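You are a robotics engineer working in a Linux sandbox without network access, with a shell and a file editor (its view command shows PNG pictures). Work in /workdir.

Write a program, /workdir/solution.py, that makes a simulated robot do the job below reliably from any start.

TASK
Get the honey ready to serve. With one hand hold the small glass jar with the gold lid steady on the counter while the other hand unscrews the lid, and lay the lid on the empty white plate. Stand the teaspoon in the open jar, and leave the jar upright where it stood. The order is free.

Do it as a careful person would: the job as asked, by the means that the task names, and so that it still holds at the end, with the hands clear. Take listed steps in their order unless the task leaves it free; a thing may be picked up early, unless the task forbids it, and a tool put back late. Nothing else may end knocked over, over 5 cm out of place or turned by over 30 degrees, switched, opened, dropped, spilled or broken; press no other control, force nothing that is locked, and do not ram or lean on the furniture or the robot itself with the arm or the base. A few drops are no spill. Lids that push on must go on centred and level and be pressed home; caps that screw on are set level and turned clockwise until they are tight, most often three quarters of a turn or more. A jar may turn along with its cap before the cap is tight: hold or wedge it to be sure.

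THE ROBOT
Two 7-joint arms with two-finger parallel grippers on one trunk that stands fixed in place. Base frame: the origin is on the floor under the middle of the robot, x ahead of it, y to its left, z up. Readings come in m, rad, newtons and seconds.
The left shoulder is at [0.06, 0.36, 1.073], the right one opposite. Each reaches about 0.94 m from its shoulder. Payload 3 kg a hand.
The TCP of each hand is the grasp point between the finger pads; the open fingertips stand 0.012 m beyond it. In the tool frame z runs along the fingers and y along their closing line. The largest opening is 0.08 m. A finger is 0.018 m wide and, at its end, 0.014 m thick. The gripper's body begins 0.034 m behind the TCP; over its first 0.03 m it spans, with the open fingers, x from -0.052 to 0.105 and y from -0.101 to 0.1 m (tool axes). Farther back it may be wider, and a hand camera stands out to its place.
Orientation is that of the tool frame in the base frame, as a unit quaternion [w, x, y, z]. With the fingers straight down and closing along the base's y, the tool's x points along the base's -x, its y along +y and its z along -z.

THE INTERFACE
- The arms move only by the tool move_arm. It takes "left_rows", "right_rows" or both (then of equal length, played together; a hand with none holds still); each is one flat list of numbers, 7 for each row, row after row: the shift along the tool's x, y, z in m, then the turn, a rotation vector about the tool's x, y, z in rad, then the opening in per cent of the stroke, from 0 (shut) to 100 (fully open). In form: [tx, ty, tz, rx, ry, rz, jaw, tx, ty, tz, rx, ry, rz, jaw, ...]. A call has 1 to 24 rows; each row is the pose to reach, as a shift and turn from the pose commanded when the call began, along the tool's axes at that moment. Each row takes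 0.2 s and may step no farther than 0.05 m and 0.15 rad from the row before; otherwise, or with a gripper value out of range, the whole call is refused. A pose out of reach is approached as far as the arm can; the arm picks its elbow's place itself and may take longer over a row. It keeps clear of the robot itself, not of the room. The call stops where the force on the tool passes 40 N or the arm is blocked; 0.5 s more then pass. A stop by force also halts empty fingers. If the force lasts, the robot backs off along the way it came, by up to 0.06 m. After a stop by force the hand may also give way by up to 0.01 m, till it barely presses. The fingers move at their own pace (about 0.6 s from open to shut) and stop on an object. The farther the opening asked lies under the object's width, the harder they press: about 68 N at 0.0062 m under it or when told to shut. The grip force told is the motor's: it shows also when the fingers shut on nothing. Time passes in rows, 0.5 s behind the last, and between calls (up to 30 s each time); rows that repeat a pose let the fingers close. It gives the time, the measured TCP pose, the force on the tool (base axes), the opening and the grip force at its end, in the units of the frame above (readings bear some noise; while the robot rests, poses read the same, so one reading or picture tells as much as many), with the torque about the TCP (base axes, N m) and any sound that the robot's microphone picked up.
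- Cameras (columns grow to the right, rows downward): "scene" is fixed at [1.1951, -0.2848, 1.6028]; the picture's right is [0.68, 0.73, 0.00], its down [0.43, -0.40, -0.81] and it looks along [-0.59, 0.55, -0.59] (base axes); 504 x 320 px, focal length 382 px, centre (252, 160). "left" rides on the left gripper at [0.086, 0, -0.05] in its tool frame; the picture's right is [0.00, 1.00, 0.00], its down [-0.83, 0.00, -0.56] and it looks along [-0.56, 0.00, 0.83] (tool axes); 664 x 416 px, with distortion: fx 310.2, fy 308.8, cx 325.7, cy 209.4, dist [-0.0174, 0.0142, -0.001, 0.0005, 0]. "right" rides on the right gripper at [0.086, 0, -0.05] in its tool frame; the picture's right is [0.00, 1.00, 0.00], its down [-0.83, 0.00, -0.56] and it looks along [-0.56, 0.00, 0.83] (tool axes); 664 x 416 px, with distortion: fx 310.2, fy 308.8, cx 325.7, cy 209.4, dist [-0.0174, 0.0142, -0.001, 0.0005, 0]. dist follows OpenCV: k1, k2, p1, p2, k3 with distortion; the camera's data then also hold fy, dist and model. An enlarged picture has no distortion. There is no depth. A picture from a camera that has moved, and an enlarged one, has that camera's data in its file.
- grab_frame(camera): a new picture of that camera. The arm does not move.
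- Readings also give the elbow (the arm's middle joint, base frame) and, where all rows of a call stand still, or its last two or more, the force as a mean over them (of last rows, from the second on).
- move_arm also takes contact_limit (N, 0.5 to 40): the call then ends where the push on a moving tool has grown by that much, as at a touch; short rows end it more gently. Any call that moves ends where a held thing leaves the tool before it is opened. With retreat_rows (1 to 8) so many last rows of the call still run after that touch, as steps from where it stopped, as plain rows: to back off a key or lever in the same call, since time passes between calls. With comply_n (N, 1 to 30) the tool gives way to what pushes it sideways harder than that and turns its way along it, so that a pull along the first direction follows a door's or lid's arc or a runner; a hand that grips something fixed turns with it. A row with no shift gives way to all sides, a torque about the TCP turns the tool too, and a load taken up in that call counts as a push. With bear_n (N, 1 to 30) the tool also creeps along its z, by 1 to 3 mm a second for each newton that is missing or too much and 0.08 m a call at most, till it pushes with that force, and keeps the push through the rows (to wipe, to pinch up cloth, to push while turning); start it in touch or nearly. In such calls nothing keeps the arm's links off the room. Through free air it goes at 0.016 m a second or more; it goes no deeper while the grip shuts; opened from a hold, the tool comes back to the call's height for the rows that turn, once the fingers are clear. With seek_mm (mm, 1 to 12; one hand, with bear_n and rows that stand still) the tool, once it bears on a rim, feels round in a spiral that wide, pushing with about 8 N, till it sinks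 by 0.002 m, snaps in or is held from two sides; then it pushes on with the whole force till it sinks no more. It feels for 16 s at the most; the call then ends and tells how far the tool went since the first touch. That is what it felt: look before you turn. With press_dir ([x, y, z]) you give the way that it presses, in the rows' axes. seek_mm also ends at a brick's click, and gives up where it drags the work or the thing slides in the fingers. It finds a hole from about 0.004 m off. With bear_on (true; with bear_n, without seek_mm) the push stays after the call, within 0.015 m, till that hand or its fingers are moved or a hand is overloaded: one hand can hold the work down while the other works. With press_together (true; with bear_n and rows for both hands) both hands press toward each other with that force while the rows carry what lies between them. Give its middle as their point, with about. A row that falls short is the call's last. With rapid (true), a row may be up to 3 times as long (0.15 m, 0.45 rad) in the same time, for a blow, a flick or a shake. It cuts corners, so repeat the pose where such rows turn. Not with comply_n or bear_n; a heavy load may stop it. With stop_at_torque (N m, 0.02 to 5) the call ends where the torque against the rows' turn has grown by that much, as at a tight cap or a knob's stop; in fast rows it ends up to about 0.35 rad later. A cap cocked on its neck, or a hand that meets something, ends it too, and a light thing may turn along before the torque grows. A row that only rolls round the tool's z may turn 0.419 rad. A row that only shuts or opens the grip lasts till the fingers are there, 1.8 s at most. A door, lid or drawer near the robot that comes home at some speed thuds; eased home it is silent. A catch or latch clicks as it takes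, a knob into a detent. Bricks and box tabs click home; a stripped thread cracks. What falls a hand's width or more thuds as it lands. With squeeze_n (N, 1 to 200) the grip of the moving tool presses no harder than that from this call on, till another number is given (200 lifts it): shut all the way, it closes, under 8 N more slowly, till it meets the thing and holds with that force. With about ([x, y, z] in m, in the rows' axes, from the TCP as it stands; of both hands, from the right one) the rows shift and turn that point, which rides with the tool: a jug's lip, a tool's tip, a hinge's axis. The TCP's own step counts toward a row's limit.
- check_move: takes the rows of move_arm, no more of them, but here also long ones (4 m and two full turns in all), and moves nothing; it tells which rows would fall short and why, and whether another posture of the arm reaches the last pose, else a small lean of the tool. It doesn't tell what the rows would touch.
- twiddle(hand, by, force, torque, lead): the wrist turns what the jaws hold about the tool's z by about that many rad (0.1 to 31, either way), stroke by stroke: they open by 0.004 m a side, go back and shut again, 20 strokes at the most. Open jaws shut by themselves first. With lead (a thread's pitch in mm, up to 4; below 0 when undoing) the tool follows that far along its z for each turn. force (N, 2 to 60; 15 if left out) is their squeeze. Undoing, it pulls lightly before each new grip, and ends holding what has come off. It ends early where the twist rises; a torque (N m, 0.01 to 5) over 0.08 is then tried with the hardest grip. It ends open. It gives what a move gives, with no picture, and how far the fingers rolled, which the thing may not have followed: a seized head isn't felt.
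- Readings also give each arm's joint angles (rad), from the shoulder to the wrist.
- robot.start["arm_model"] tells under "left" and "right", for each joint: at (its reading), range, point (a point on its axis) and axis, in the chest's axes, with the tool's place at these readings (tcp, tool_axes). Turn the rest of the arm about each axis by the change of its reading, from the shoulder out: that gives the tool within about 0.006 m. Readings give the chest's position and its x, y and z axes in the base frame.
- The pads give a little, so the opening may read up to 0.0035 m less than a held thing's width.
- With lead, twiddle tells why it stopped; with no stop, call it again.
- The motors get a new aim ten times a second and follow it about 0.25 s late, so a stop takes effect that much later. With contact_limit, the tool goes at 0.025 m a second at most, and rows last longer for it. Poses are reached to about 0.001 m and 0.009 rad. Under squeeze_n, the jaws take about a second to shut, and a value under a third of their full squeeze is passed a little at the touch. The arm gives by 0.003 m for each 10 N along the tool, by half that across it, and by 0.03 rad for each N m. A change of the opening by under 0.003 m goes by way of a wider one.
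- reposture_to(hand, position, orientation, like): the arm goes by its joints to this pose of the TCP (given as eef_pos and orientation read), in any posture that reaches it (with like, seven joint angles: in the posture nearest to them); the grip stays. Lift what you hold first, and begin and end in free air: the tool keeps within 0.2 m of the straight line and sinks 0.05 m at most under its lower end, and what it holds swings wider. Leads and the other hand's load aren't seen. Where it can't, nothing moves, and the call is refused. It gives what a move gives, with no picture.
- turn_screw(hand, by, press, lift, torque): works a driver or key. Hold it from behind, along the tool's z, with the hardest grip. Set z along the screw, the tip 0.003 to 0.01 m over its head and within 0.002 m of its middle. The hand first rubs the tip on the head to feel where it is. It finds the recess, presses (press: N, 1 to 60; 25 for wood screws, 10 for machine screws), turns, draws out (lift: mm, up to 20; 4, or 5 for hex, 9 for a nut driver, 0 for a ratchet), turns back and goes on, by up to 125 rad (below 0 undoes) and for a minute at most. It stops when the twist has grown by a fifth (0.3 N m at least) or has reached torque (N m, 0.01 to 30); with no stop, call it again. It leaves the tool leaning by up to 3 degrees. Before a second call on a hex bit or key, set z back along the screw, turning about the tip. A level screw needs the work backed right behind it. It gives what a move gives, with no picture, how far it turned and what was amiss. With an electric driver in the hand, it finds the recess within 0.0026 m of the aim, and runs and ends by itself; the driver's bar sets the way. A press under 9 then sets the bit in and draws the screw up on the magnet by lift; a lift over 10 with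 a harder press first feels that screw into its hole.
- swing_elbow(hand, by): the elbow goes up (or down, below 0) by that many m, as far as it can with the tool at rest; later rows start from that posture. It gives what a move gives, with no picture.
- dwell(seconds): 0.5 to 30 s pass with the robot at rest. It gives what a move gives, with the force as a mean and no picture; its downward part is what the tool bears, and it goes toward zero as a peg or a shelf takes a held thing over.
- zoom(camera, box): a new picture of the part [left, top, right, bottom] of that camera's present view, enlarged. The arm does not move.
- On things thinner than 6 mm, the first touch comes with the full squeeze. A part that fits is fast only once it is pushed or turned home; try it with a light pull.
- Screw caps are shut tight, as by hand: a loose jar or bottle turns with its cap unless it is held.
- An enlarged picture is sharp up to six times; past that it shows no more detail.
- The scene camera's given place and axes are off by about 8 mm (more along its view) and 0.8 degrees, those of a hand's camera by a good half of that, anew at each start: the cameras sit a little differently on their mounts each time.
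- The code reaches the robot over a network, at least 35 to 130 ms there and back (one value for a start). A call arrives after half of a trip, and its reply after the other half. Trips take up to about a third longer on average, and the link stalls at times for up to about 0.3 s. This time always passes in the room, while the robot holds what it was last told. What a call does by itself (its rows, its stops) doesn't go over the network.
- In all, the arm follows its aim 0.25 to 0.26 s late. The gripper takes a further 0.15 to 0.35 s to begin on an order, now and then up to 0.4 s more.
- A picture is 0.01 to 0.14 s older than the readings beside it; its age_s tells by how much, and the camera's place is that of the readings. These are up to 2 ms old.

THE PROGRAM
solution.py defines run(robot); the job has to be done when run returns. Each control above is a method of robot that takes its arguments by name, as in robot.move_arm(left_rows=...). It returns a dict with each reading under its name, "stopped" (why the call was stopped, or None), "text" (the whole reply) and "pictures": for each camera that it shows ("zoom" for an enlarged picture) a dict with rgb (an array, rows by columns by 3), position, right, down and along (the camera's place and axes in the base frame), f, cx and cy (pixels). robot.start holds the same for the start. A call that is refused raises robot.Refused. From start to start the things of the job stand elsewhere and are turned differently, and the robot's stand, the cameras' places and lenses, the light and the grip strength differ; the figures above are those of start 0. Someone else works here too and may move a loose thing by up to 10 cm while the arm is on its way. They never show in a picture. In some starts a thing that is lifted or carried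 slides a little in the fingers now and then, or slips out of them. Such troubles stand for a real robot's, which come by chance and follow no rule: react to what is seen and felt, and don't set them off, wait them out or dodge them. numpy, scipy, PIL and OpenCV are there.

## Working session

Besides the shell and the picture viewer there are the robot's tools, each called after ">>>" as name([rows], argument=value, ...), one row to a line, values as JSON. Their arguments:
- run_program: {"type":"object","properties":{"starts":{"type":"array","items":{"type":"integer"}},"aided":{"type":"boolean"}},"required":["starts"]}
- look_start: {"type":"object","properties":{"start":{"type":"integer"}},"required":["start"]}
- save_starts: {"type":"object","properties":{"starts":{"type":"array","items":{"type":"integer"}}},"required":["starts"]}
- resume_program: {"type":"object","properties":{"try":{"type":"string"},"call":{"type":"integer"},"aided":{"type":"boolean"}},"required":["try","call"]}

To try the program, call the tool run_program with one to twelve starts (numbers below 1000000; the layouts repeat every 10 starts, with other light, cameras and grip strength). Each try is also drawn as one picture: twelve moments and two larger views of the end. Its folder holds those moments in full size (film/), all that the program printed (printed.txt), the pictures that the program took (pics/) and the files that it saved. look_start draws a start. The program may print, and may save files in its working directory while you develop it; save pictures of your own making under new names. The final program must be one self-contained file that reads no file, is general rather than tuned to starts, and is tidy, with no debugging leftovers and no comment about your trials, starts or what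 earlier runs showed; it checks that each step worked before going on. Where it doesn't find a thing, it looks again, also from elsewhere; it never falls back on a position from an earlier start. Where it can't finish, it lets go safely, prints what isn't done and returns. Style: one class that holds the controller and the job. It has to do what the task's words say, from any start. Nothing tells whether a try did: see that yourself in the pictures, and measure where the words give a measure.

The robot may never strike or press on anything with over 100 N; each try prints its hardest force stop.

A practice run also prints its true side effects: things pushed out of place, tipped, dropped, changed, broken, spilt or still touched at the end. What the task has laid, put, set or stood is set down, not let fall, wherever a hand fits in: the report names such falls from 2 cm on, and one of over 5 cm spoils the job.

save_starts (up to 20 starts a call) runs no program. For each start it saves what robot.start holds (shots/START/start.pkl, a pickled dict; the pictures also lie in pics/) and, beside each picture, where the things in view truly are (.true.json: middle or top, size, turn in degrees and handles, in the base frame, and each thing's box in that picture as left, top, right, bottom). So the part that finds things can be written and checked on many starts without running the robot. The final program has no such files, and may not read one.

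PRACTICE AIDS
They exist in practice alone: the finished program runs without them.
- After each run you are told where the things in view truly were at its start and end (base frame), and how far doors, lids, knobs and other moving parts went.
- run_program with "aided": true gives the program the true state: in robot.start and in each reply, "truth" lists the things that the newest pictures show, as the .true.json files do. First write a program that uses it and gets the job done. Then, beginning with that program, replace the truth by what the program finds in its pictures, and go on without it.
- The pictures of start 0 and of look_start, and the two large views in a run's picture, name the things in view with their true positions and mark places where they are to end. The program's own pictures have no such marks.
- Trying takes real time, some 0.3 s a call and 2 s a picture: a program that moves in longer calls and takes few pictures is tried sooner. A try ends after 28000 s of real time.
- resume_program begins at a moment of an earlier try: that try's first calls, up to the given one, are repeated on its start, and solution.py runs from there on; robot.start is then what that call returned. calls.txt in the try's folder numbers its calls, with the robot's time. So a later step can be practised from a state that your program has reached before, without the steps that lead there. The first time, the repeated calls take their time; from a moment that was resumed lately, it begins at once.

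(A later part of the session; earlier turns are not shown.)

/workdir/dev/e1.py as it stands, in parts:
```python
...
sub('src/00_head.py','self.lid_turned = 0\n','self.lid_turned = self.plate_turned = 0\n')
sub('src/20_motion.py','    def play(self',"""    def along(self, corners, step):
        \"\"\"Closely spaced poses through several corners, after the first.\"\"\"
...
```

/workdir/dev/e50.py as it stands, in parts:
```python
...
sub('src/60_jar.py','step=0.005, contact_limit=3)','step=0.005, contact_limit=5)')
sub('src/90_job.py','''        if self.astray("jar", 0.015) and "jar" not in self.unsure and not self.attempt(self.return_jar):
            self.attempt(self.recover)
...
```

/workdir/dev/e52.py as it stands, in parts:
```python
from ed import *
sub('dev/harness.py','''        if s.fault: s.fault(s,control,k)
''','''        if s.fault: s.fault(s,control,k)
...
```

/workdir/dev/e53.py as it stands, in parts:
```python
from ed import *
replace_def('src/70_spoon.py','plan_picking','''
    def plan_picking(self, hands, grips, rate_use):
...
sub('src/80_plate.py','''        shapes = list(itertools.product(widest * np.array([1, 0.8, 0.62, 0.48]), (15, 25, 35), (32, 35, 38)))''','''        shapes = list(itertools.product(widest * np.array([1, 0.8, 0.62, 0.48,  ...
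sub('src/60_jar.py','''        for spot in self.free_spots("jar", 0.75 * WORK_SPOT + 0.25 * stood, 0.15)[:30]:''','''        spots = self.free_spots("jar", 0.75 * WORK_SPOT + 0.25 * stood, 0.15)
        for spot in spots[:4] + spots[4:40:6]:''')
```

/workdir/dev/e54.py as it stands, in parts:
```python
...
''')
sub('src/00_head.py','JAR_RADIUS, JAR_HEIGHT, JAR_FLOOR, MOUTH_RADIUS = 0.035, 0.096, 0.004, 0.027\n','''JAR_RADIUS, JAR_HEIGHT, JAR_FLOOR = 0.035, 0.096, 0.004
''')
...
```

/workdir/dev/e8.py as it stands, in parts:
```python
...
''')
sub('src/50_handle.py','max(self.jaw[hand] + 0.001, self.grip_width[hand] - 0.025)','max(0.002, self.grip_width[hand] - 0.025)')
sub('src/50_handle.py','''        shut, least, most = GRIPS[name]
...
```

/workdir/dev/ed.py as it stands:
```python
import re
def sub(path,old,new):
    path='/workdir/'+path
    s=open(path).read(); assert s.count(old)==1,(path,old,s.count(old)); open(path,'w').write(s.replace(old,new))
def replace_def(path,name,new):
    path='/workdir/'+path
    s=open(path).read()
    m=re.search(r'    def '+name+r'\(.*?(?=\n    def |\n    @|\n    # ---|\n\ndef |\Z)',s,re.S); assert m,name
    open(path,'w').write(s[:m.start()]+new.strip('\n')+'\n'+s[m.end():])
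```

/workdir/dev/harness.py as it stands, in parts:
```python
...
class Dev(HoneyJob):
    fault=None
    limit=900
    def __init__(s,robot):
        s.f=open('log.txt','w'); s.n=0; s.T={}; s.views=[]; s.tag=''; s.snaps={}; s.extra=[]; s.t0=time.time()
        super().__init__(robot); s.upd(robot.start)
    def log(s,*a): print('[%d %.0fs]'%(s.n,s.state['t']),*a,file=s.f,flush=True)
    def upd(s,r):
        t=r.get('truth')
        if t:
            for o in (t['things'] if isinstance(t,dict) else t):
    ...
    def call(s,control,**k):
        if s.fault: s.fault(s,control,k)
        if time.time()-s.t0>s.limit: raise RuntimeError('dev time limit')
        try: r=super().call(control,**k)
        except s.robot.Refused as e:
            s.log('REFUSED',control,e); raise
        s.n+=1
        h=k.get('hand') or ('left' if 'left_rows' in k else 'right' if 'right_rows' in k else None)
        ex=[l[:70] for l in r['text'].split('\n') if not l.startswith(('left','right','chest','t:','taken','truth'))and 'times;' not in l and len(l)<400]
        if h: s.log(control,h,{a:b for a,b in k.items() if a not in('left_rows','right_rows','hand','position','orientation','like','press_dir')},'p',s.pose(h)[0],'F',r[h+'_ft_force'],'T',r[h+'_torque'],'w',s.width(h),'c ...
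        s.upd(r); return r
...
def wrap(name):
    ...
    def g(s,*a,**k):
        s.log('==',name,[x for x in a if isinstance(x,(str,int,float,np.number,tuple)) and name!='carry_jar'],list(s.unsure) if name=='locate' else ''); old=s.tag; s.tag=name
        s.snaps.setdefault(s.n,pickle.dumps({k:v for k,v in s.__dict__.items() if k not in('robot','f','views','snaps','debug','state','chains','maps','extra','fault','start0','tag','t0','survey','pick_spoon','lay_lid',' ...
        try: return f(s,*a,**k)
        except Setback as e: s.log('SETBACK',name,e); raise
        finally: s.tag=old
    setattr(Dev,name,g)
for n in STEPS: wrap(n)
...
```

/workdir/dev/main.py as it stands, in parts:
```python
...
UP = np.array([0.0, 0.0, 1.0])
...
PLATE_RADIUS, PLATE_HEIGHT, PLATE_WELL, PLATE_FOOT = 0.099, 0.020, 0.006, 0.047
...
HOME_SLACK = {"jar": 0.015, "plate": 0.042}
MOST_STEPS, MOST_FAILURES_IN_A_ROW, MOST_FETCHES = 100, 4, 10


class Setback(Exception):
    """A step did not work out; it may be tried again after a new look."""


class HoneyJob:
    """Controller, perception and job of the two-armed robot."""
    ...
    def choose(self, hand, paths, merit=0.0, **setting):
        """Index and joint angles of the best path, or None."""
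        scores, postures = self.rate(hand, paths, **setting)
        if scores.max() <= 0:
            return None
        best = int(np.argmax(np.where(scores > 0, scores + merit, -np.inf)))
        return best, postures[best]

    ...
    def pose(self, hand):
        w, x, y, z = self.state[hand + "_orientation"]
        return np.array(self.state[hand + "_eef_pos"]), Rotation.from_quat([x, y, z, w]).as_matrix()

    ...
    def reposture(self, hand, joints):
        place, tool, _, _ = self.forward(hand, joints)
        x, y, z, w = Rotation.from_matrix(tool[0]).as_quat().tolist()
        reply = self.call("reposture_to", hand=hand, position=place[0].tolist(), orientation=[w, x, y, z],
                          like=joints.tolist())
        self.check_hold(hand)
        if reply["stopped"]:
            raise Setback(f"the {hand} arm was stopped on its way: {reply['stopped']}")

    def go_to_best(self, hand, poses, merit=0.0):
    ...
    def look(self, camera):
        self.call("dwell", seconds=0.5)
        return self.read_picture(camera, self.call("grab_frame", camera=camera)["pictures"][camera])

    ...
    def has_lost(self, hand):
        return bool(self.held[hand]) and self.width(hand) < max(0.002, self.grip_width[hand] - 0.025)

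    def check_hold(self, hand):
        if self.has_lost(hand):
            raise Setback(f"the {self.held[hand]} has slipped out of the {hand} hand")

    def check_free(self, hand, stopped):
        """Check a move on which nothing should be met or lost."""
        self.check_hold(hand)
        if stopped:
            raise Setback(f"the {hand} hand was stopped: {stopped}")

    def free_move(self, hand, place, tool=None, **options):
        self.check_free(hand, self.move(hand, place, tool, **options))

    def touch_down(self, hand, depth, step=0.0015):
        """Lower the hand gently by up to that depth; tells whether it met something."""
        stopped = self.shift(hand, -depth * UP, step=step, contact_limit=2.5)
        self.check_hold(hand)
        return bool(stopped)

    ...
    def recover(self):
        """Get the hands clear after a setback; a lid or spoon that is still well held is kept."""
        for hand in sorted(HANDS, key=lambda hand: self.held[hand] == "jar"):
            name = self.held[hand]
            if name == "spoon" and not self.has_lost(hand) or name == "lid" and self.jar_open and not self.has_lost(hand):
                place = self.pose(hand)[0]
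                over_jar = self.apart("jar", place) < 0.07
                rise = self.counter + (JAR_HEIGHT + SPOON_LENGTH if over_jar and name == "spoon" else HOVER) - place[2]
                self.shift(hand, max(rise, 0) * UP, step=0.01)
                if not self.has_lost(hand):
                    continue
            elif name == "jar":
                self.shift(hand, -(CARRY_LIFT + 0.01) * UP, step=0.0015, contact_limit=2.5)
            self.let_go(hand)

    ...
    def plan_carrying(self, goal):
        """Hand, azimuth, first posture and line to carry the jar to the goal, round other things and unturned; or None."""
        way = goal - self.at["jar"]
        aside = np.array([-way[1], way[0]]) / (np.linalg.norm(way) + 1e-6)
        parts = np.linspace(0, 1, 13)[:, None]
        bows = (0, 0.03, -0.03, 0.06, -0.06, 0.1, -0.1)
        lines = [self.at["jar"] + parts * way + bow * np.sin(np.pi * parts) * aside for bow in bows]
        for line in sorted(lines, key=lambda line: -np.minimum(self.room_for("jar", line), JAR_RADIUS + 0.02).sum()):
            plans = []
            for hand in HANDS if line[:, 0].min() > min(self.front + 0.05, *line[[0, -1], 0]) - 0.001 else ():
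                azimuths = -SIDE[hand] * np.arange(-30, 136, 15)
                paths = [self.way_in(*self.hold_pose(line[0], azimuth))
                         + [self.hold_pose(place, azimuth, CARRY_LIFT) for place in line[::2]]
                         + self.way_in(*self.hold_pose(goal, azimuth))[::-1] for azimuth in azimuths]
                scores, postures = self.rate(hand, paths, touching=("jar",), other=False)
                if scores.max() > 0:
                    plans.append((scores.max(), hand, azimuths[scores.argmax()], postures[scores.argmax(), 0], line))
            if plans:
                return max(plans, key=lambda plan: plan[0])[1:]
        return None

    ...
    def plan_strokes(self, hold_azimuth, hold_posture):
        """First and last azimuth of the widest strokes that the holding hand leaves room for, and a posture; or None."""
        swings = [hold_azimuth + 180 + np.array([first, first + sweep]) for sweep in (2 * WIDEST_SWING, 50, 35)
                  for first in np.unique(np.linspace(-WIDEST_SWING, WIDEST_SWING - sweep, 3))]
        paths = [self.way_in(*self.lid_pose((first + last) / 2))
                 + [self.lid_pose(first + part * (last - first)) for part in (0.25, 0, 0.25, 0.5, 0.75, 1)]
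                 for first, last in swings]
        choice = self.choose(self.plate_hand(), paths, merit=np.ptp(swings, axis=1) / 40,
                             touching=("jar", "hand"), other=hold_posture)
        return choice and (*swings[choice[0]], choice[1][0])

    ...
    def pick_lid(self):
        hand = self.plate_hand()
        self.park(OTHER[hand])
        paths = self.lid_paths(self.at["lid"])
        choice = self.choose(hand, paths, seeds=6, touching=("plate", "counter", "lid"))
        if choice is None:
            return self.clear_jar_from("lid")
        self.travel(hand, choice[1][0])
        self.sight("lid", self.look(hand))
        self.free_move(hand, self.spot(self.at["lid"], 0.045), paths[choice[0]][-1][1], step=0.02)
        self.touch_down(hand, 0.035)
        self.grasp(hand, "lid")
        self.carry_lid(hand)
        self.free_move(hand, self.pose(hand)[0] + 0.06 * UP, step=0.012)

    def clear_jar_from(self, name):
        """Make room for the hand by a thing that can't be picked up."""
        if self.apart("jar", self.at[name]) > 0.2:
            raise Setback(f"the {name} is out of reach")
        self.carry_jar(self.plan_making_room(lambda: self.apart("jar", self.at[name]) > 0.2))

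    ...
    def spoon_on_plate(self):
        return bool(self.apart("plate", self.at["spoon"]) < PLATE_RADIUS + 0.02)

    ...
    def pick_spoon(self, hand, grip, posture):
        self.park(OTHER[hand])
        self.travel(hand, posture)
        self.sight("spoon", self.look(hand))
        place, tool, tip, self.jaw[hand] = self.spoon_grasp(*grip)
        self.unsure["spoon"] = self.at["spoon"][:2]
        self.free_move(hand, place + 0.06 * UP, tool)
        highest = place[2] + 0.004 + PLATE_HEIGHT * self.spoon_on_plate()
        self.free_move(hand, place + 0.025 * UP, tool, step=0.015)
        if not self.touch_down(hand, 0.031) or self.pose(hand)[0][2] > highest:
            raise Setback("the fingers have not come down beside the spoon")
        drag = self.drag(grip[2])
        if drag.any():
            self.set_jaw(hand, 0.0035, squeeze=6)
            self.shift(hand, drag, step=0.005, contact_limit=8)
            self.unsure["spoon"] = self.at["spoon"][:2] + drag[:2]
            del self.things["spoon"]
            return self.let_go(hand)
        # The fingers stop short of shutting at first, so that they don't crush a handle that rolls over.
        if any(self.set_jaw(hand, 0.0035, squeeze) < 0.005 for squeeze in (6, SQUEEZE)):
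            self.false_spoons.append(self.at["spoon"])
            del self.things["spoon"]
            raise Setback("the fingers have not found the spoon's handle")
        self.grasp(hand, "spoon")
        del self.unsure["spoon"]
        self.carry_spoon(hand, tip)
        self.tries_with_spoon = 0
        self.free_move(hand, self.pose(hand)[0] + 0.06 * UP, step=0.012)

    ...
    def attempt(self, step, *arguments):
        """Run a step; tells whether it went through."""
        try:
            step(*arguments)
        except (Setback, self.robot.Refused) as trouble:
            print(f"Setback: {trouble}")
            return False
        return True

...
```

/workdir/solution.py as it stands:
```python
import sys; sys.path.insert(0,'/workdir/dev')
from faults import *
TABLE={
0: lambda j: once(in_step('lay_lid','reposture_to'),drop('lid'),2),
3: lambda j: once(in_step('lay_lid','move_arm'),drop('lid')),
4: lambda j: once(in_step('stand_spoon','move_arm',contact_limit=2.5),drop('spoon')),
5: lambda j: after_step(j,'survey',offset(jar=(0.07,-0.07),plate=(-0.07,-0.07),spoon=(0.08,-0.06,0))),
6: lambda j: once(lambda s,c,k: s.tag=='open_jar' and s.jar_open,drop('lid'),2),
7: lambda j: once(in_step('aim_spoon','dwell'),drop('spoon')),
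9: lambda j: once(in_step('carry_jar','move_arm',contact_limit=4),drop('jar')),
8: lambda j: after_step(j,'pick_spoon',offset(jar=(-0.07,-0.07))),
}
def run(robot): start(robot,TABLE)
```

```bash
cd /workdir; for f in $(grep -l "stops so far" runs/*/log.txt); do echo "## $f"; grep -B2 -A1 "passed its limit\|passed 40" $f | grep -v TRUTH | cut -c1-250 | head -8; done; echo; python - <<'EOF'
import re,glob,numpy as np
z=[]
for f in sorted(glob.glob('/workdir/runs/05*/log.txt')):
    L=open(f).read().split('\n'); step=''
    for l in L:
        m=re.search(r'== (\w+) (.*)',l)
        if m: step=m.group(1); arg=m.group(2)
        if step=='pick_spoon' and "'contact_limit': 2.5" in l:
            p=re.search(r' p \[(.*?)\]',l).group(1).split(); F=re.search(r'F \[(.*?)\]',l).group(1).split(',')
            z.append((re.search(r'\((\d+)',arg).group(1),float(p[2]),float(F[2]),'passed its' in l))
import collections
for k in ('10','25','40','44'):
    a=np.array([x[1:] for x in z if x[0]==k and x[1]<0.95]); print(k,len(a),a[:,0].mean().round(4),a[:,0].std().round(4),a[:,1].max(),a[:,2].sum())
EOF
```

```text
## runs/017_start10/log.txt
[145 282s] move_arm left {} p [0.6027 0.0118 1.039 ] F [-0.2, 0.3, -0.2] T [-0.03, -0.01, -0.02] w 0.007 clr [0.18 0.09] 
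[146 283s] move_arm left {} p [0.6031 0.0129 0.9386] F [0.3, -0.3, 0.5] T [0.0, 0.01, 0.0] w 0.007 clr [ 0.098 -0.01 ] ['stops so far: 1, the hardest at 40 N', 'stopped in row 5 (left hand): the force on the tool passed its limit at 40 N (the reading
## runs/022_start16/log.txt
[558 1085s] move_arm right {} p [ 0.6604 -0.2371  0.998 ] F [0.0, -0.2, -0.6] T [0.0, 0.02, 0.01] w 0.03 clr [0.148 0.049] 
[559 1087s] move_arm right {} p [ 0.6609 -0.2364  0.9655] F [-0.1, -0.4, 0.1] T [-0.01, -0.01, 0.0] w 0.03 clr [0.116 0.018] 
[560 1091s] move_arm right {'contact_limit': 2.5} p [ 0.6607 -0.2388  0.94  ] F [-2.3, -1.2, 0.9] T [0.03, 0.07, 0.06] w 0.03 clr [ 0.091 -0.003] ['stops so far: 1, the hardest at 40 N', 'stopped in row 20 (right hand): the force on the tool passed i
[561 1094s] move_arm right {'squeeze_n': 6} p [ 0.6612 -0.2389  0.9402] F [-0.1, -0.2, 0.0] T [0.01, -0.04, 0.01] w 0.0083 clr [ 0.091 -0.01 ] ['stops so far: 1, the hardest at 40 N']
## runs/037_start2/log.txt
[75 149s] move_arm left {} p [0.9546 0.1578 1.0009] F [4.5, -1.8, 9.1] T [-0.04, 0.23, 0.11] w 0.0069 clr [ 0.051 -0.011] 
[78 152s] move_arm left {} p [0.9568 0.1557 0.9952] F [-0.4, 1.0, 2.7] T [-0.19, 0.23, 0.06] w 0.0 clr [ 0.051 -0.016] ['stops so far: 1, the hardest at 51 N', 'stopped in row 7 (left hand): the force on the tool passed its limit a']
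--
[100 178s] move_arm left {} p [0.9833 0.2348 1.0017] F [-0.3, 0.4, -0.3] T [0.03, -0.03, -0.01] w 0.0 clr [ 0.042 -0.011] ['stops so far: 1, the hardest at 51 N']
[103 181s] move_arm left {} p [0.9847 0.2345 0.9998] F [1.6, -2.0, 8.3] T [-0.13, 0.54, 0.18] w 0.0 clr [ 0.041 -0.015] ['stops so far: 1, the hardest at 51 N']
[106 184s] move_arm left {} p [0.9879 0.2318 0.997 ] F [-0.1, -0.4, 0.0] T [0.0, 0.01, 0.05] w 0.0 clr [ 0.042 -0.016] ['stops so far: 2, the hardest at 51 N', 'stopped in row 7 (left hand): the force on the tool passed its limit a']
[109 187s] move_arm left {} p [0.9883 0.2335 1.0095] F [0.3, 0.4, -0.1] T [-0.02, 0.0, 0.0] w 0.0 clr [ 0.052 -0.006] ['stops so far: 2, the hardest at 51 N']
## runs/047_start37/log.txt
[200 430s] move_arm left {'squeeze_n': 200} p [0.7616 0.0702 0.9401] F [-0.6, 0.6, -0.2] T [0.03, 0.0, 0.0] w 0.0199 clr [ 0.044 -0.008] 
[201 432s] move_arm left {'squeeze_n': 6} p [0.7615 0.0697 0.9426] F [-0.7, -0.4, 1.8] T [-0.05, 0.03, -0.01] w 0.0 clr [ 0.045 -0.005] ['stops so far: 1, the hardest at 40 N', 'stopped in row 1 (left hand): the force on the tool passed its limit a']
## runs/050_start62/log.txt
[300 544s] move_arm left {} p [0.9534 0.1893 0.9987] F [-0.8, -0.1, -0.7] T [-0.01, -0.01, 0.0] w 0.0629 clr [0.071 0.043] 
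[301 545s] move_arm left {} p [0.954  0.1875 0.966 ] F [0.5, -0.2, -0.4] T [0.0, 0.0, 0.01] w 0.0629 clr [0.055 0.01 ] 
[302 550s] move_arm left {'contact_limit': 2.5} p [0.9543 0.1866 0.94  ] F [0.5, -0.2, 0.6] T [-0.01, -0.02, -0.02] w 0.0629 clr [ 0.048 -0.011] ['stops so far: 1, the hardest at 40 N', 'stopped in row 20 (left hand): the force on the tool passed its
[303 555s] move_arm left {'squeeze_n': 10} p [0.9545 0.1871 0.9425] F [-0.6, 0.1, 4.2] T [0.0, -0.04, -0.02] w 0.0086 clr [ 0.048 -0.011] ['stops so far: 1, the hardest at 40 N']
--
[391 758s] move_arm left {} p [0.9422 0.181  1.002 ] F [0.0, -1.1, 0.0] T [0.03, 0.0, 0.02] w 0.05 clr [0.051 0.047] ['stops so far: 1, the hardest at 40 N']
[392 759s] move_arm left {} p [0.9458 0.1832 0.9619] F [0.1, 0.1, -0.6] T [0.05, 0.04, -0.03] w 0.05 clr [0.043 0.006] ['stops so far: 1, the hardest at 40 N']
[393 763s] move_arm left {'contact_limit': 2.5} p [0.9465 0.1825 0.9401] F [1.3, -1.1, 0.6] T [-0.02, 0.0, 0.06] w 0.05 clr [ 0.027 -0.008] ['stops so far: 2, the hardest at 40 N', 'stopped in row 17 (left hand): the force on the tool passed its limi
## runs/051_start62/log.txt
[472 1151s] move_arm left {} p [0.7136 0.2021 1.0006] F [-0.1, -0.3, -1.2] T [0.03, 0.0, 0.02] w 0.03 clr [0.151 0.052] 
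[473 1152s] move_arm left {} p [0.7114 0.197  0.962 ] F [0.4, -0.2, -0.4] T [0.01, 0.02, 0.0] w 0.03 clr [0.113 0.014] 
[474 1156s] move_arm left {'contact_limit': 2.5} p [0.7103 0.1981 0.9397] F [-0.9, -0.1, 0.6] T [0.0, -0.06, -0.01] w 0.03 clr [ 0.091 -0.002] ['stops so far: 1, the hardest at 40 N', 'stopped in row 18 (left hand): the force on the tool passed its l
[475 1160s] move_arm left {'squeeze_n': 6} p [0.7109 0.1987 0.94  ] F [0.4, -0.4, 0.0] T [0.01, 0.05, 0.01] w 0.0078 clr [ 0.091 -0.01 ] ['stops so far: 1, the hardest at 40 N']
## runs/053_start54/log.txt
[158 323s] move_arm right {} p [ 0.6715 -0.1671  0.9992] F [0.3, 0.3, 0.2] T [0.01, 0.02, -0.04] w 0.0305 clr [0.112 0.039] 
[159 324s] move_arm right {} p [ 0.6701 -0.1672  0.9638] F [-0.1, 0.4, 0.2] T [-0.02, 0.02, 0.03] w 0.0305 clr [0.089 0.016] 
[160 328s] move_arm right {'contact_limit': 2.5} p [ 0.6702 -0.1666  0.9399] F [-0.7, 0.1, 1.4] T [0.03, -0.01, 0.04] w 0.0306 clr [ 0.077 -0.003] ['stops so far: 1, the hardest at 40 N', 'stopped in row 19 (right hand): the force on the tool passed 
[161 332s] move_arm right {'squeeze_n': 6} p [ 0.6706 -0.1667  0.94  ] F [0.5, -0.4, 0.2] T [-0.03, -0.03, -0.03] w 0.0087 clr [ 0.079 -0.009] ['stops so far: 1, the hardest at 40 N']

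10 10 0.9387 0.0001 1.0 0.0
25 40 0.9399 0.0001 1.8 2.0
40 1 0.94 0.0 0.6 0.0
44 31 0.9401 0.0001 1.2 2.0
```

```bash
cd /workdir/dev; cat > e56.py <<'EOF'
from ed import *
sub('src/60_jar.py','''        choice = self.choose(hand, paths, seeds=6, touching=("plate", "counter", "lid"))
        if choice is None:
            return self.clear_jar_from("lid")''','''        choice = (self.choose(hand, paths, seeds=6, touching=("counter", "lid"))
                  or self.choose(hand, paths, seeds=6, touching=("plate", "counter", "lid")))
        if choice is None:
            return self.clear_jar_from("lid")''')
sub('src/50_handle.py','''    def check_free(self, hand, stopped):
        """Check a move on which nothing should be met or lost."""
        self.check_hold(hand)
        if stopped:
            raise Setback(f"the {hand} hand was stopped: {stopped}")
''','''    def check_free(self, hand, stopped):
        """Check a move on which nothing should be met or lost; after a touch, the larger things want a new look."""
        self.check_hold(hand)
        if stopped:
            self.unsure.update({name: self.at[name] for name in ("jar", "plate") if name in self.at})
            raise Setback(f"the {hand} hand has met something: {stopped}")
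''')
sub('src/20_motion.py','''        self.check_hold(hand)
        if reply["stopped"]:
            raise Setback(f"the {hand} arm was stopped on its way: {reply['stopped']}")
''','''        self.check_free(hand, reply["stopped"])
''')
sub('src/70_spoon.py','''        highest = place[2] + 0.004 + PLATE_HEIGHT * self.spoon_on_plate()
        self.free_move(hand, place + 0.025 * UP, tool, step=0.015)
        if not self.touch_down(hand, 0.031) or self.pose(hand)[0][2] > highest:
            raise Setback("the fingers have not come down beside the spoon")
''','''        self.free_move(hand, place + (0.006 + PLATE_HEIGHT * self.spoon_on_plate()) * UP, tool, step=0.004,
                       contact_limit=4)
        if not self.touch_down(hand, self.pose(hand)[0][2] - place[2] + 0.006, step=0.0006):
            raise Setback("the fingers have not come down on the counter")
''')
sub('src/00_head.py','''class Setback(Exception):
    """A step did not work out; it may be tried again after a new look."""


''','''# Raised by a step that did not work out; it may be tried again after a new look.
Setback = RuntimeError


''')
sub('src/00_head.py','= 100, 4, 10\n\n\n','= 100, 4, 10\n\n')
sub('src/90_job.py','except (Setback, self.robot.Refused) as trouble:','except (Setback, ValueError, cv2.error, self.robot.Refused) as trouble:')
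sub('dev/harness.py',"raise RuntimeError('dev time limit')","raise TimeoutError('dev time limit')")
sub('dev/harness.py',"time.time()-s.t0>s.limit","time.process_time()-s.t0>s.limit or s.n>900")
sub('dev/harness.py',"s.t0=time.time()","s.t0=time.process_time()")
sub('dev/harness.py',"limit=900","limit=500")
sub('dev/harness.py',"        except Setback as e: s.log('SETBACK',name,e); raise\n","        except Setback as e: s.log('SETBACK',name,e); raise\n        except (ValueError,cv2.error): s.log(traceback.format_exc()); raise\n")
EOF
python e56.py; sh build.sh; sed -n '/def pick_spoon/,/def standing_path/p' main.py; awk 'length>120{print FILENAME": "FNR": "length}' ../src/*.py; grep -n "self.debug\|self.maps" main.py
```

```text
    def pick_spoon(self, hand, grip, posture):
        self.park(OTHER[hand])
        self.travel(hand, posture)
        self.sight("spoon", self.look(hand))
        place, tool, tip, self.jaw[hand] = self.spoon_grasp(*grip)
        self.unsure["spoon"] = self.at["spoon"][:2]
        self.free_move(hand, place + 0.06 * UP, tool)
        self.free_move(hand, place + (0.006 + PLATE_HEIGHT * self.spoon_on_plate()) * UP, tool, step=0.004,
                       contact_limit=4)
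        if not self.touch_down(hand, self.pose(hand)[0][2] - place[2] + 0.006, step=0.0006):
            raise Setback("the fingers have not come down on the counter")
        drag = self.drag(grip[2])
        if drag.any():
            self.set_jaw(hand, 0.0035, squeeze=6)
            self.shift(hand, drag, step=0.005, contact_limit=8)
            self.unsure["spoon"] = self.at["spoon"][:2] + drag[:2]
            del self.things["spoon"]
            return self.let_go(hand)
        # The fingers stop short of shutting at first, so that they don't crush a handle that rolls over.
        if any(self.set_jaw(hand, 0.0035, squeeze) < 0.005 for squeeze in (6, SQUEEZE)):
            self.false_spoons.append(self.at["spoon"])
            del self.things["spoon"]
            raise Setback("the fingers have not found the spoon's handle")
        self.grasp(hand, "spoon")
        del self.unsure["spoon"]
        self.carry_spoon(hand, tip)
        self.tries_with_spoon = 0
        self.free_move(hand, self.pose(hand)[0] + 0.06 * UP, step=0.012)

    def standing_path(self, tip, azimuth):
../src/50_handle.py: 93: 122
../src/60_jar.py: 22: 123
../src/60_jar.py: 89: 121
612:        self.debug = [score]
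627:            self.debug.append(self.peak(edge, points)[0])
647:        self.debug = score
680:        self.debug = score, rival
728:            self.maps[azimuth] = scores.copy(), points
734:        self.maps = {}
737:        self.debug = score
749:        self.debug = np.percentile(detail, 95), np.median(detail), rings.min() / np.median(rings)
775:        self.debug = score
776:        self.maps = change
1427:        self.debug = shapes[best]
```

```bash
cd /workdir/dev; cat > e57.py <<'EOF'
from ed import *
sub('src/70_spoon.py','(0.006 + PLATE_HEIGHT','(0.007 + PLATE_HEIGHT')
sub('src/50_handle.py','''            if name == "spoon" and not self.has_lost(hand) or name == "lid" and self.jar_open and not self.has_lost(hand):''','''            if (name == "spoon" or name == "lid" and self.jar_open) and not self.has_lost(hand):''')
sub('src/60_jar.py','''"""Hand, azimuth, first posture and line to carry the jar to the goal, round other things and unturned; or None."""''','''"""Hand, azimuth, first posture and line to carry the jar unturned round other things to the goal, or None."""''')
sub('src/60_jar.py','''"""First and last azimuth of the widest strokes that the holding hand leaves room for, and a posture; or None."""''','''"""First and last azimuth of the widest strokes that clear the holding hand, and a posture; or None."""''')
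EOF
python e57.py; cat > final.sh <<'EOF'
#!/bin/bash
cd /workdir; cat src/*.py > dev/main.py; grep -v "self\.debug\|self\.maps" dev/main.py > solution.py
awk 'length>120{print "long line " FNR}' solution.py; python -c "import ast,sys; ast.parse(open('solution.py').read())" && wc -l solution.py; python -m pyflakes solution.py 2>/dev/null
EOF
sh final.sh
```

```text
1570 solution.py
```

>>> run_program(starts=[100,101,103,104,105,106,107,108,109])

```text
start 100: the program ran to its end; ended at 273 s after 151 calls; force stops 0; side effects: none; picture: runs/054_start100/film.png
truly, at the start (base frame, m): honey jar middle [0.588, 0.189, 0.973], turned 48.0 degrees; side plate middle [0.951, 0.407, 0.935], turned -26.0 degrees; teaspoon middle [0.651, 0.026, 0.932], turned 31.0 degrees; honey jar top [0.588, 0.189, 0.929], turned 48.0 degrees; lid middle [0.588, 0.189, 1.017], turned 48.0 degrees
truly, at the end (base frame, m): honey jar middle [0.589, 0.19, 0.973], turned 49.0 degrees; side plate middle [0.951, 0.407, 0.935], turned -27.0 degrees; teaspoon middle [0.582, 0.178, 0.996], turned 54.0 degrees
truly, parts that move: middle unit top drawer slides from 0 (shut) to 480 (open) mm: 0 at the start, 0 to 0 on the way, 0 at the end
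The honey is ready to serve.

start 101: the program ran to its end; ended at 378 s after 197 calls; force stops 0; side effects: none; picture: runs/054_start101/film.png
truly, at the start (base frame, m): honey jar middle [0.809, 0.253, 0.973], turned 37.0 degrees; side plate middle [0.624, 0.606, 0.935], turned 6.0 degrees; teaspoon middle [0.568, -0.114, 0.932], turned -130.0 degrees; honey jar top [0.809, 0.253, 0.929], turned 37.0 degrees; lid middle [0.809, 0.253, 1.017], turned 37.0 degrees
truly, at the end (base frame, m): honey jar middle [0.81, 0.253, 0.973], turned 43.0 degrees; side plate middle [0.624, 0.606, 0.935], turned 6.0 degrees; teaspoon middle [0.811, 0.257, 0.991], turned -65.0 degrees; lid middle [0.624, 0.607, 0.938], turned 0.0 degrees
The honey is ready to serve.

start 103: the program ran to its end; ended at 264 s after 141 calls; force stops 0; side effects: none; picture: runs/054_start103/film.png
truly, at the start (base frame, m): honey jar middle [0.602, 0.001, 0.973], turned 156.0 degrees; side plate middle [0.8, 0.338, 0.935], turned 130.0 degrees; teaspoon middle [0.671, -0.314, 0.932], turned -96.0 degrees; honey jar top [0.602, 0.001, 0.929], turned 156.0 degrees; lid middle [0.602, 0.001, 1.017], turned 156.0 degrees
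truly, at the end (base frame, m): honey jar middle [0.602, 0.001, 0.973], turned 156.0 degrees; side plate middle [0.8, 0.338, 0.935], turned 130.0 degrees; teaspoon middle [0.596, 0.013, 0.996], turned -61.0 degrees; honey jar top [0.602, 0.001, 0.929], turned 156.0 degrees
The honey is ready to serve.

start 104: the program ran to its end; ended at 283 s after 152 calls; force stops 0; side effects: none; picture: runs/054_start104/film.png
truly, at the start (base frame, m): honey jar middle [0.575, -0.026, 0.973], turned 122.0 degrees; side plate middle [0.888, 0.338, 0.935], turned -108.0 degrees; teaspoon middle [0.869, -0.034, 0.932], turned 19.0 degrees; honey jar top [0.575, -0.026, 0.929], turned 122.0 degrees; lid middle [0.575, -0.026, 1.017], turned 122.0 degrees; sponge middle [0.8, -0.63, 0.941]
truly, at the end (base frame, m): honey jar middle [0.576, -0.026, 0.973], turned 122.0 degrees; side plate middle [0.888, 0.338, 0.935], turned -108.0 degrees; teaspoon middle [0.566, -0.016, 0.996], turned -44.0 degrees; honey jar top [0.576, -0.026, 0.929], turned 122.0 degrees
The honey is ready to serve.

start 105: the program ran to its end; ended at 285 s after 150 calls; force stops 0; side effects: none; picture: runs/054_start105/film.png
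truly, at the start (base frame, m): honey jar middle [0.611, 0.183, 0.973], turned 85.0 degrees; side plate middle [0.754, 0.49, 0.935], turned -42.0 degrees; teaspoon middle [0.589, -0.058, 0.932], turned -157.0 degrees; honey jar top [0.611, 0.183, 0.929], turned 85.0 degrees; lid middle [0.611, 0.183, 1.017], turned 85.0 degrees
truly, at the end (base frame, m): honey jar middle [0.612, 0.183, 0.973], turned 85.0 degrees; side plate middle [0.754, 0.49, 0.935], turned -42.0 degrees; teaspoon middle [0.604, 0.171, 0.996], turned 53.0 degrees
truly, parts that move: middle unit top drawer slides from 0 (shut) to 480 (open) mm: 0 at the start, 0 to 0 on the way, 0 at the end
The honey is ready to serve.

start 106: the program ran to its end; ended at 275 s after 145 calls; force stops 0; side effects: none; picture: runs/054_start106/film.png
truly, at the start (base frame, m): honey jar middle [0.57, -0.165, 0.973], turned -2.0 degrees; side plate middle [0.635, 0.213, 0.935], turned -86.0 degrees; teaspoon middle [0.76, -0.077, 0.932], turned 127.0 degrees; honey jar top [0.57, -0.165, 0.929], turned -2.0 degrees; lid middle [0.57, -0.165, 1.017], turned -2.0 degrees
truly, at the end (base frame, m): honey jar middle [0.569, -0.164, 0.973], turned -2.0 degrees; side plate middle [0.635, 0.213, 0.935], turned -86.0 degrees; teaspoon middle [0.56, -0.154, 0.996], turned -44.0 degrees; honey jar top [0.569, -0.164, 0.929], turned -2.0 degrees; lid middle [0.634, 0.217, 0.938], turned -103.0 degrees
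The honey is ready to serve.

start 107: the program ran to its end; ended at 266 s after 144 calls; force stops 0; side effects: none; picture: runs/054_start107/film.png
truly, at the start (base frame, m): honey jar middle [0.615, 0.0, 0.973], turned 155.0 degrees; side plate middle [0.786, 0.384, 0.935], turned -151.0 degrees; teaspoon middle [0.801, -0.024, 0.932], turned -19.0 degrees; honey jar top [0.615, 0.0, 0.929], turned 155.0 degrees; lid middle [0.615, 0.0, 1.017], turned 155.0 degrees
truly, at the end (base frame, m): honey jar middle [0.616, 0.001, 0.973], turned 155.0 degrees; side plate middle [0.786, 0.384, 0.935], turned -151.0 degrees; teaspoon middle [0.61, -0.012, 0.997], turned 57.0 degrees; honey jar top [0.616, 0.001, 0.929], turned 155.0 degrees
truly, parts that move: middle unit top drawer slides from 0 (shut) to 480 (open) mm: 0 at the start, 0 to 0 on the way, 0 at the end
The honey is ready to serve.

start 108: the program ran to its end; ended at 299 s after 157 calls; force stops 0; side effects: none; picture: runs/054_start108/film.png
truly, at the start (base frame, m): honey jar middle [0.732, 0.244, 0.973], turned -15.0 degrees; side plate middle [0.479, 0.44, 0.935], turned 63.0 degrees; teaspoon middle [0.472, -0.275, 0.932], turned 116.0 degrees; honey jar top [0.732, 0.244, 0.929], turned -15.0 degrees; lid middle [0.732, 0.244, 1.017], turned -15.0 degrees
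truly, at the end (base frame, m): honey jar middle [0.731, 0.245, 0.973], turned -13.0 degrees; side plate middle [0.479, 0.44, 0.935], turned 63.0 degrees; teaspoon middle [0.74, 0.254, 0.996], turned -133.0 degrees; honey jar top [0.731, 0.245, 0.929], turned -13.0 degrees; lid middle [0.478, 0.445, 0.938], turned -39.0 degrees
The honey is ready to serve.

start 109: the program ran to its end; ended at 415 s after 219 calls; force stops 0; side effects: none; picture: runs/054_start109/film.png
truly, at the start (base frame, m): honey jar middle [0.925, 0.08, 0.973], turned 115.0 degrees; side plate middle [0.871, 0.436, 0.935], turned 157.0 degrees; teaspoon middle [0.723, 0.094, 0.932], turned -73.0 degrees; honey jar top [0.925, 0.08, 0.929], turned 115.0 degrees
truly, at the end (base frame, m): honey jar middle [0.925, 0.08, 0.973], turned 115.0 degrees; side plate middle [0.871, 0.436, 0.935], turned 157.0 degrees; teaspoon middle [0.922, 0.065, 0.997], turned 87.0 degrees; honey jar top [0.925, 0.08, 0.929], turned 115.0 degrees
truly, parts that move: middle unit top drawer slides from 0 (shut) to 480 (open) mm: 0 at the start, 0 to 0 on the way, 0 at the end
The honey is ready to serve.
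```

```bash
cd /workdir; cp solution.py old/solution_054.py; ls runs/054_start101 runs/054_start101/film; ls runs/054_start101/pics | grep png | tail -12
```

```text
runs/054_start101:
calls.txt
film
film.png
pics
printed.txt
solution.py

runs/054_start101/film:
00_0s.png
01_11s.png
02_30s.png
03_83s.png
04_111s.png
05_133s.png
06_158s.png
07_188s.png
08_226s.png
09_286s.png
10_341s.png
11_378s.png
157_right.png
174_left.png
177_left.png
192_left.png
193_zoom.png
199_left.png
202_left.png
216_left.png
219_left.png
221_scene.png
222_zoom.png
226_left.png
```

View /workdir/runs/054_start101/film.png

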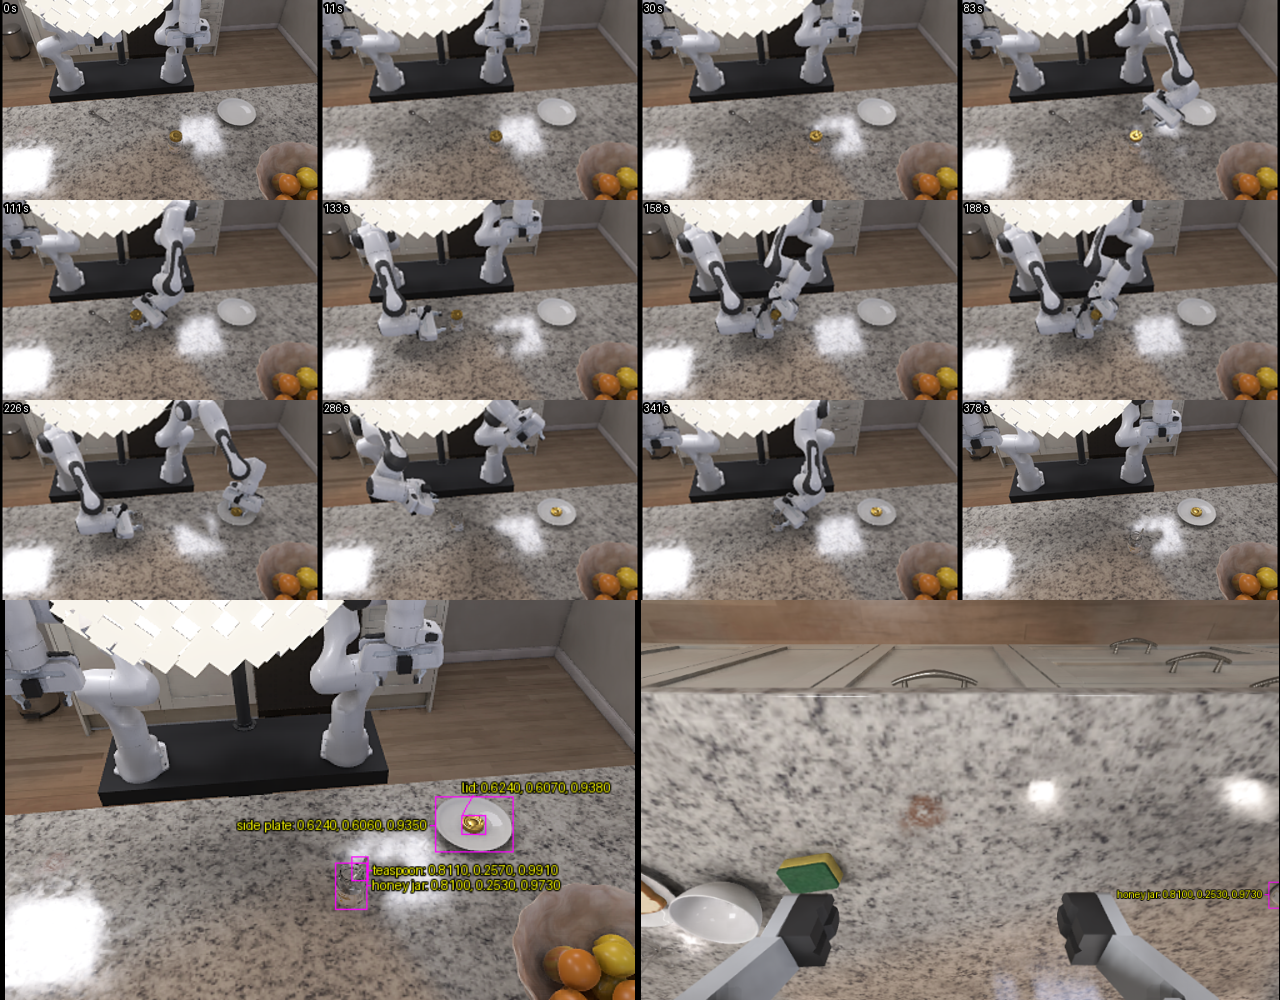

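```bash
cd /workdir; cat > dev/endpics.py <<'EOF'
import sys,glob,json,os,cv2,numpy as np
# last view of the jar, zoom of the spoon check and last view of the lid of each run
rows=[]
for d in sys.argv[2:]:
    P=sorted(glob.glob(d+'/pics/*.png'),key=lambda p:int(os.path.basename(p).split('_')[0]))
    hand=[p for p in P if p.endswith(('left.png','right.png'))]
    def crop(p,s=110):
        im=cv2.imread(p); h,w=im.shape[:2]; return cv2.resize(im[h//2-s-20:h//2+s-20,w//2-s:w//2+s],(260,260),interpolation=cv2.INTER_CUBIC)
    a=crop(hand[-2],80); b=crop(hand[-1],130)
    cv2.putText(a,d.rstrip('/').split('start')[-1],(5,22),0,0.8,(0,255,255),2)
    rows.append(np.hstack([a,b]))
while len(rows)%3: rows.append(rows[0]*0)
cv2.imwrite(sys.argv[1],np.vstack([np.hstack(rows[i:i+3]) for i in range(0,len(rows),3)]))
EOF
python dev/endpics.py pics/end054.png runs/054_start*
```

```text
(no output)
```

View /workdir/pics/end054.png

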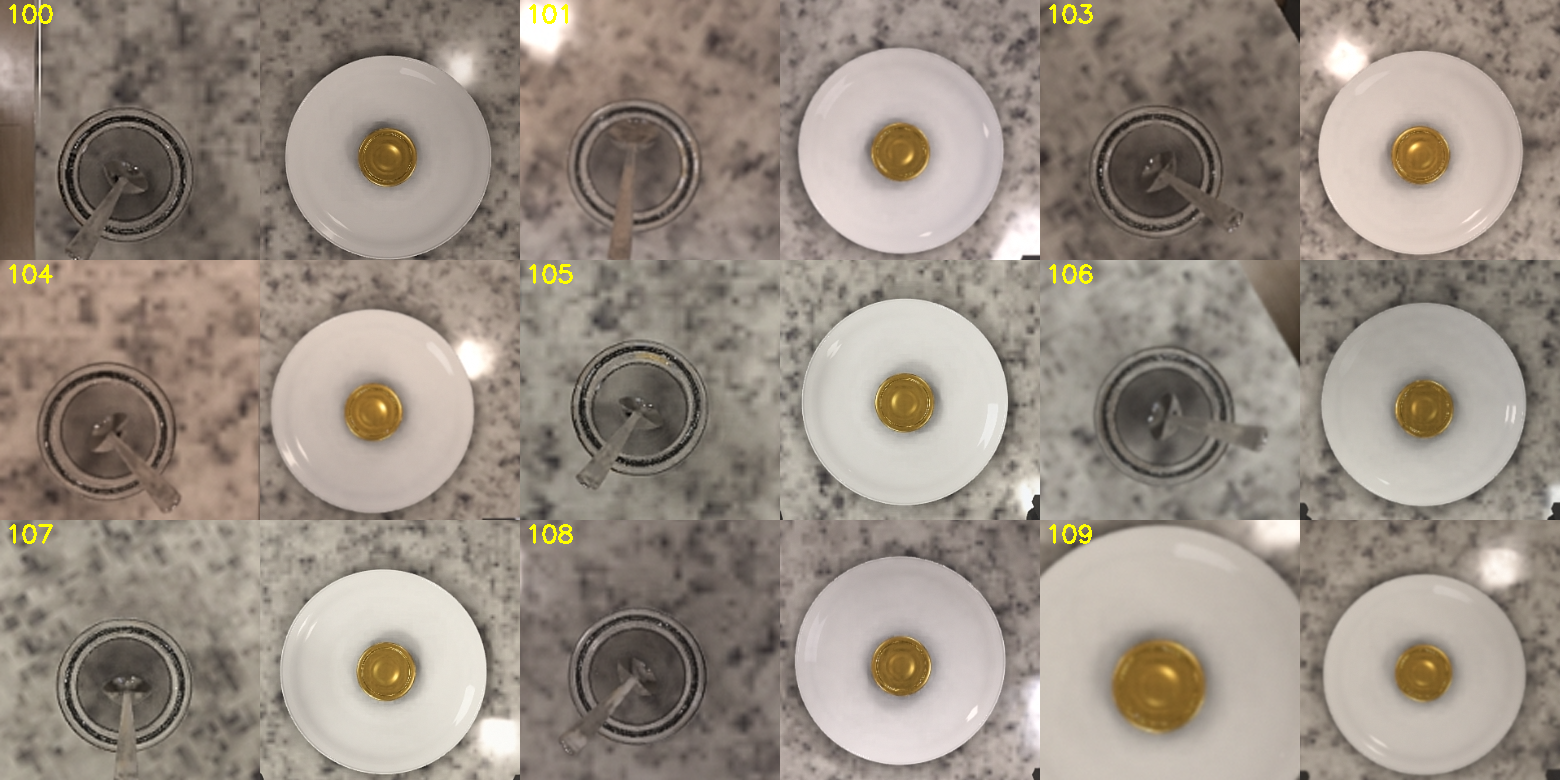

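```bash
cd /workdir; sed -i 's/limit=500/limit=800/' dev/harness.py; cat > solution.py <<'EOF'
import sys; sys.path.insert(0,'/workdir/dev')
from harness import run
EOF
```

```text
(no output)
```

>>> run_program(starts=[72,82,92,62], aided=true)

```text
start 72: the program ran to its end; ended at 670 s after 384 calls; force stops 0; side effects: side plate was pushed out of place; picture: runs/055_start72/film.png
truly, at the start (base frame, m): honey jar middle [0.844, 0.137, 0.973], turned -74.0 degrees; side plate middle [1.112, 0.196, 0.935], turned 111.0 degrees; teaspoon middle [0.677, -0.071, 0.932], turned -54.0 degrees; honey jar top [0.844, 0.137, 0.929], turned -74.0 degrees
truly, at the end (base frame, m): honey jar middle [0.847, 0.138, 0.973], turned -74.0 degrees; side plate middle [0.933, 0.241, 0.935], turned 98.0 degrees; teaspoon middle [0.717, -0.118, 0.932], turned -30.0 degrees; honey jar top [0.847, 0.138, 0.929], turned -74.0 degrees
Setback: the spoon has turned too far in the fingers
Setback: the plate can't be pushed back
Setback: the plate can't be pushed back
Setback: the plate can't be pushed back
Setback: the plate can't be pushed back
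Setback: the plate can't be pushed back
Not done: standing the spoon in the jar; leaving the plate where it stood; a last look at it all.
calls 384 cpu 81 TRUE lid-plate 0.001 h 0.013 tilt 0 | spoon-jar 0.287 h 0.007 | jar tilt 0

start 82: the program ran to its end; ended at 741 s after 437 calls; force stops 0; side effects: side plate was pushed out of place; picture: runs/055_start82/film.png
truly, at the start (base frame, m): honey jar middle [0.844, 0.137, 0.973], turned -74.0 degrees; side plate middle [1.112, 0.196, 0.935], turned 111.0 degrees; teaspoon middle [0.677, -0.071, 0.932], turned -54.0 degrees; honey jar top [0.844, 0.137, 0.929], turned -74.0 degrees; lid middle [0.844, 0.137, 1.017], turned -74.0 degrees
truly, at the end (base frame, m): honey jar middle [0.844, 0.134, 0.973], turned -73.0 degrees; side plate middle [0.948, 0.237, 0.935], turned 107.0 degrees; teaspoon middle [0.725, -0.116, 0.932], turned -30.0 degrees; honey jar top [0.844, 0.134, 0.929], turned -73.0 degrees
truly, parts that move: middle unit top drawer slides from 0 (shut) to 480 (open) mm: 0 at the start, 0 to 0 on the way, 0 at the end
Setback: the spoon has slipped out of the left hand
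Setback: the spoon has turned too far in the fingers
Setback: the plate can't be pushed back
Setback: the plate can't be pushed back
Setback: the plate can't be pushed back
Setback: the plate can't be pushed back
Setback: the plate can't be pushed back
Not done: standing the spoon in the jar; leaving the plate where it stood; a last look at it all.
calls 435 cpu 88 TRUE lid-plate 0.019 h 0.013 tilt 0 | spoon-jar 0.277 h 0.007 | jar tilt 0

start 92: the program ran to its end; ended at 731 s after 424 calls; force stops 0; side effects: none; picture: runs/055_start92/film.png
truly, at the start (base frame, m): honey jar middle [0.844, 0.137, 0.973], turned -74.0 degrees; side plate middle [1.112, 0.196, 0.935], turned 111.0 degrees; teaspoon middle [0.677, -0.071, 0.932], turned -54.0 degrees; honey jar top [0.844, 0.137, 0.929], turned -74.0 degrees; lid middle [0.844, 0.137, 1.017], turned -74.0 degrees
truly, at the end (base frame, m): honey jar middle [0.844, 0.137, 0.973], turned -74.0 degrees; side plate middle [1.076, 0.207, 0.935], turned 98.0 degrees; teaspoon middle [0.842, 0.124, 0.996], turned 76.0 degrees; honey jar top [0.844, 0.137, 0.929], turned -74.0 degrees
The honey is ready to serve.
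calls 423 cpu 83 TRUE lid-plate 0.021 h 0.013 tilt 0 | spoon-jar 0.013 h 0.071 | jar tilt 0

start 62: the program ran to its end; ended at 576 s after 267 calls; force stops 0; side effects: none; picture: runs/055_start62/film.png
truly, at the start (base frame, m): honey jar middle [0.844, 0.137, 0.973], turned -74.0 degrees; side plate middle [1.112, 0.196, 0.935], turned 111.0 degrees; teaspoon middle [0.677, -0.071, 0.932], turned -54.0 degrees; honey jar top [0.844, 0.137, 0.929], turned -74.0 degrees; lid middle [0.844, 0.137, 1.017], turned -74.0 degrees
truly, at the end (base frame, m): honey jar middle [0.844, 0.138, 0.973], turned -75.0 degrees; side plate middle [1.112, 0.196, 0.935], turned 111.0 degrees; teaspoon middle [0.731, 0.066, 0.932], turned -134.0 degrees; honey jar top [0.844, 0.138, 0.929], turned -75.0 degrees
truly, parts that move: middle unit second drawer slides from 0 (shut) to 480 (open) mm: 0 at the start, 0 to 0 on the way, 0 at the end
Setback: the spoon has slipped out of the left hand
Setback: the spoon has slipped out of the left hand
Setback: the spoon has slipped out of the left hand
Setback: the spoon has slipped out of the left hand
Setback: the spoon has slipped out of the left hand
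Setback: the spoon has slipped out of the left hand
Setback: the spoon has been fetched again and again to no avail
Setback: the spoon has been fetched again and again to no avail
Setback: the spoon has been fetched again and again to no avail
Setback: the spoon has been fetched again and again to no avail
Not done: unscrewing the lid; laying the lid on the plate; standing the spoon in the jar; a last look at it all.
calls 267 cpu 99 TRUE lid-plate 0.274 h 0.092 tilt 0 | spoon-jar 0.134 h 0.007 | jar tilt 0
```

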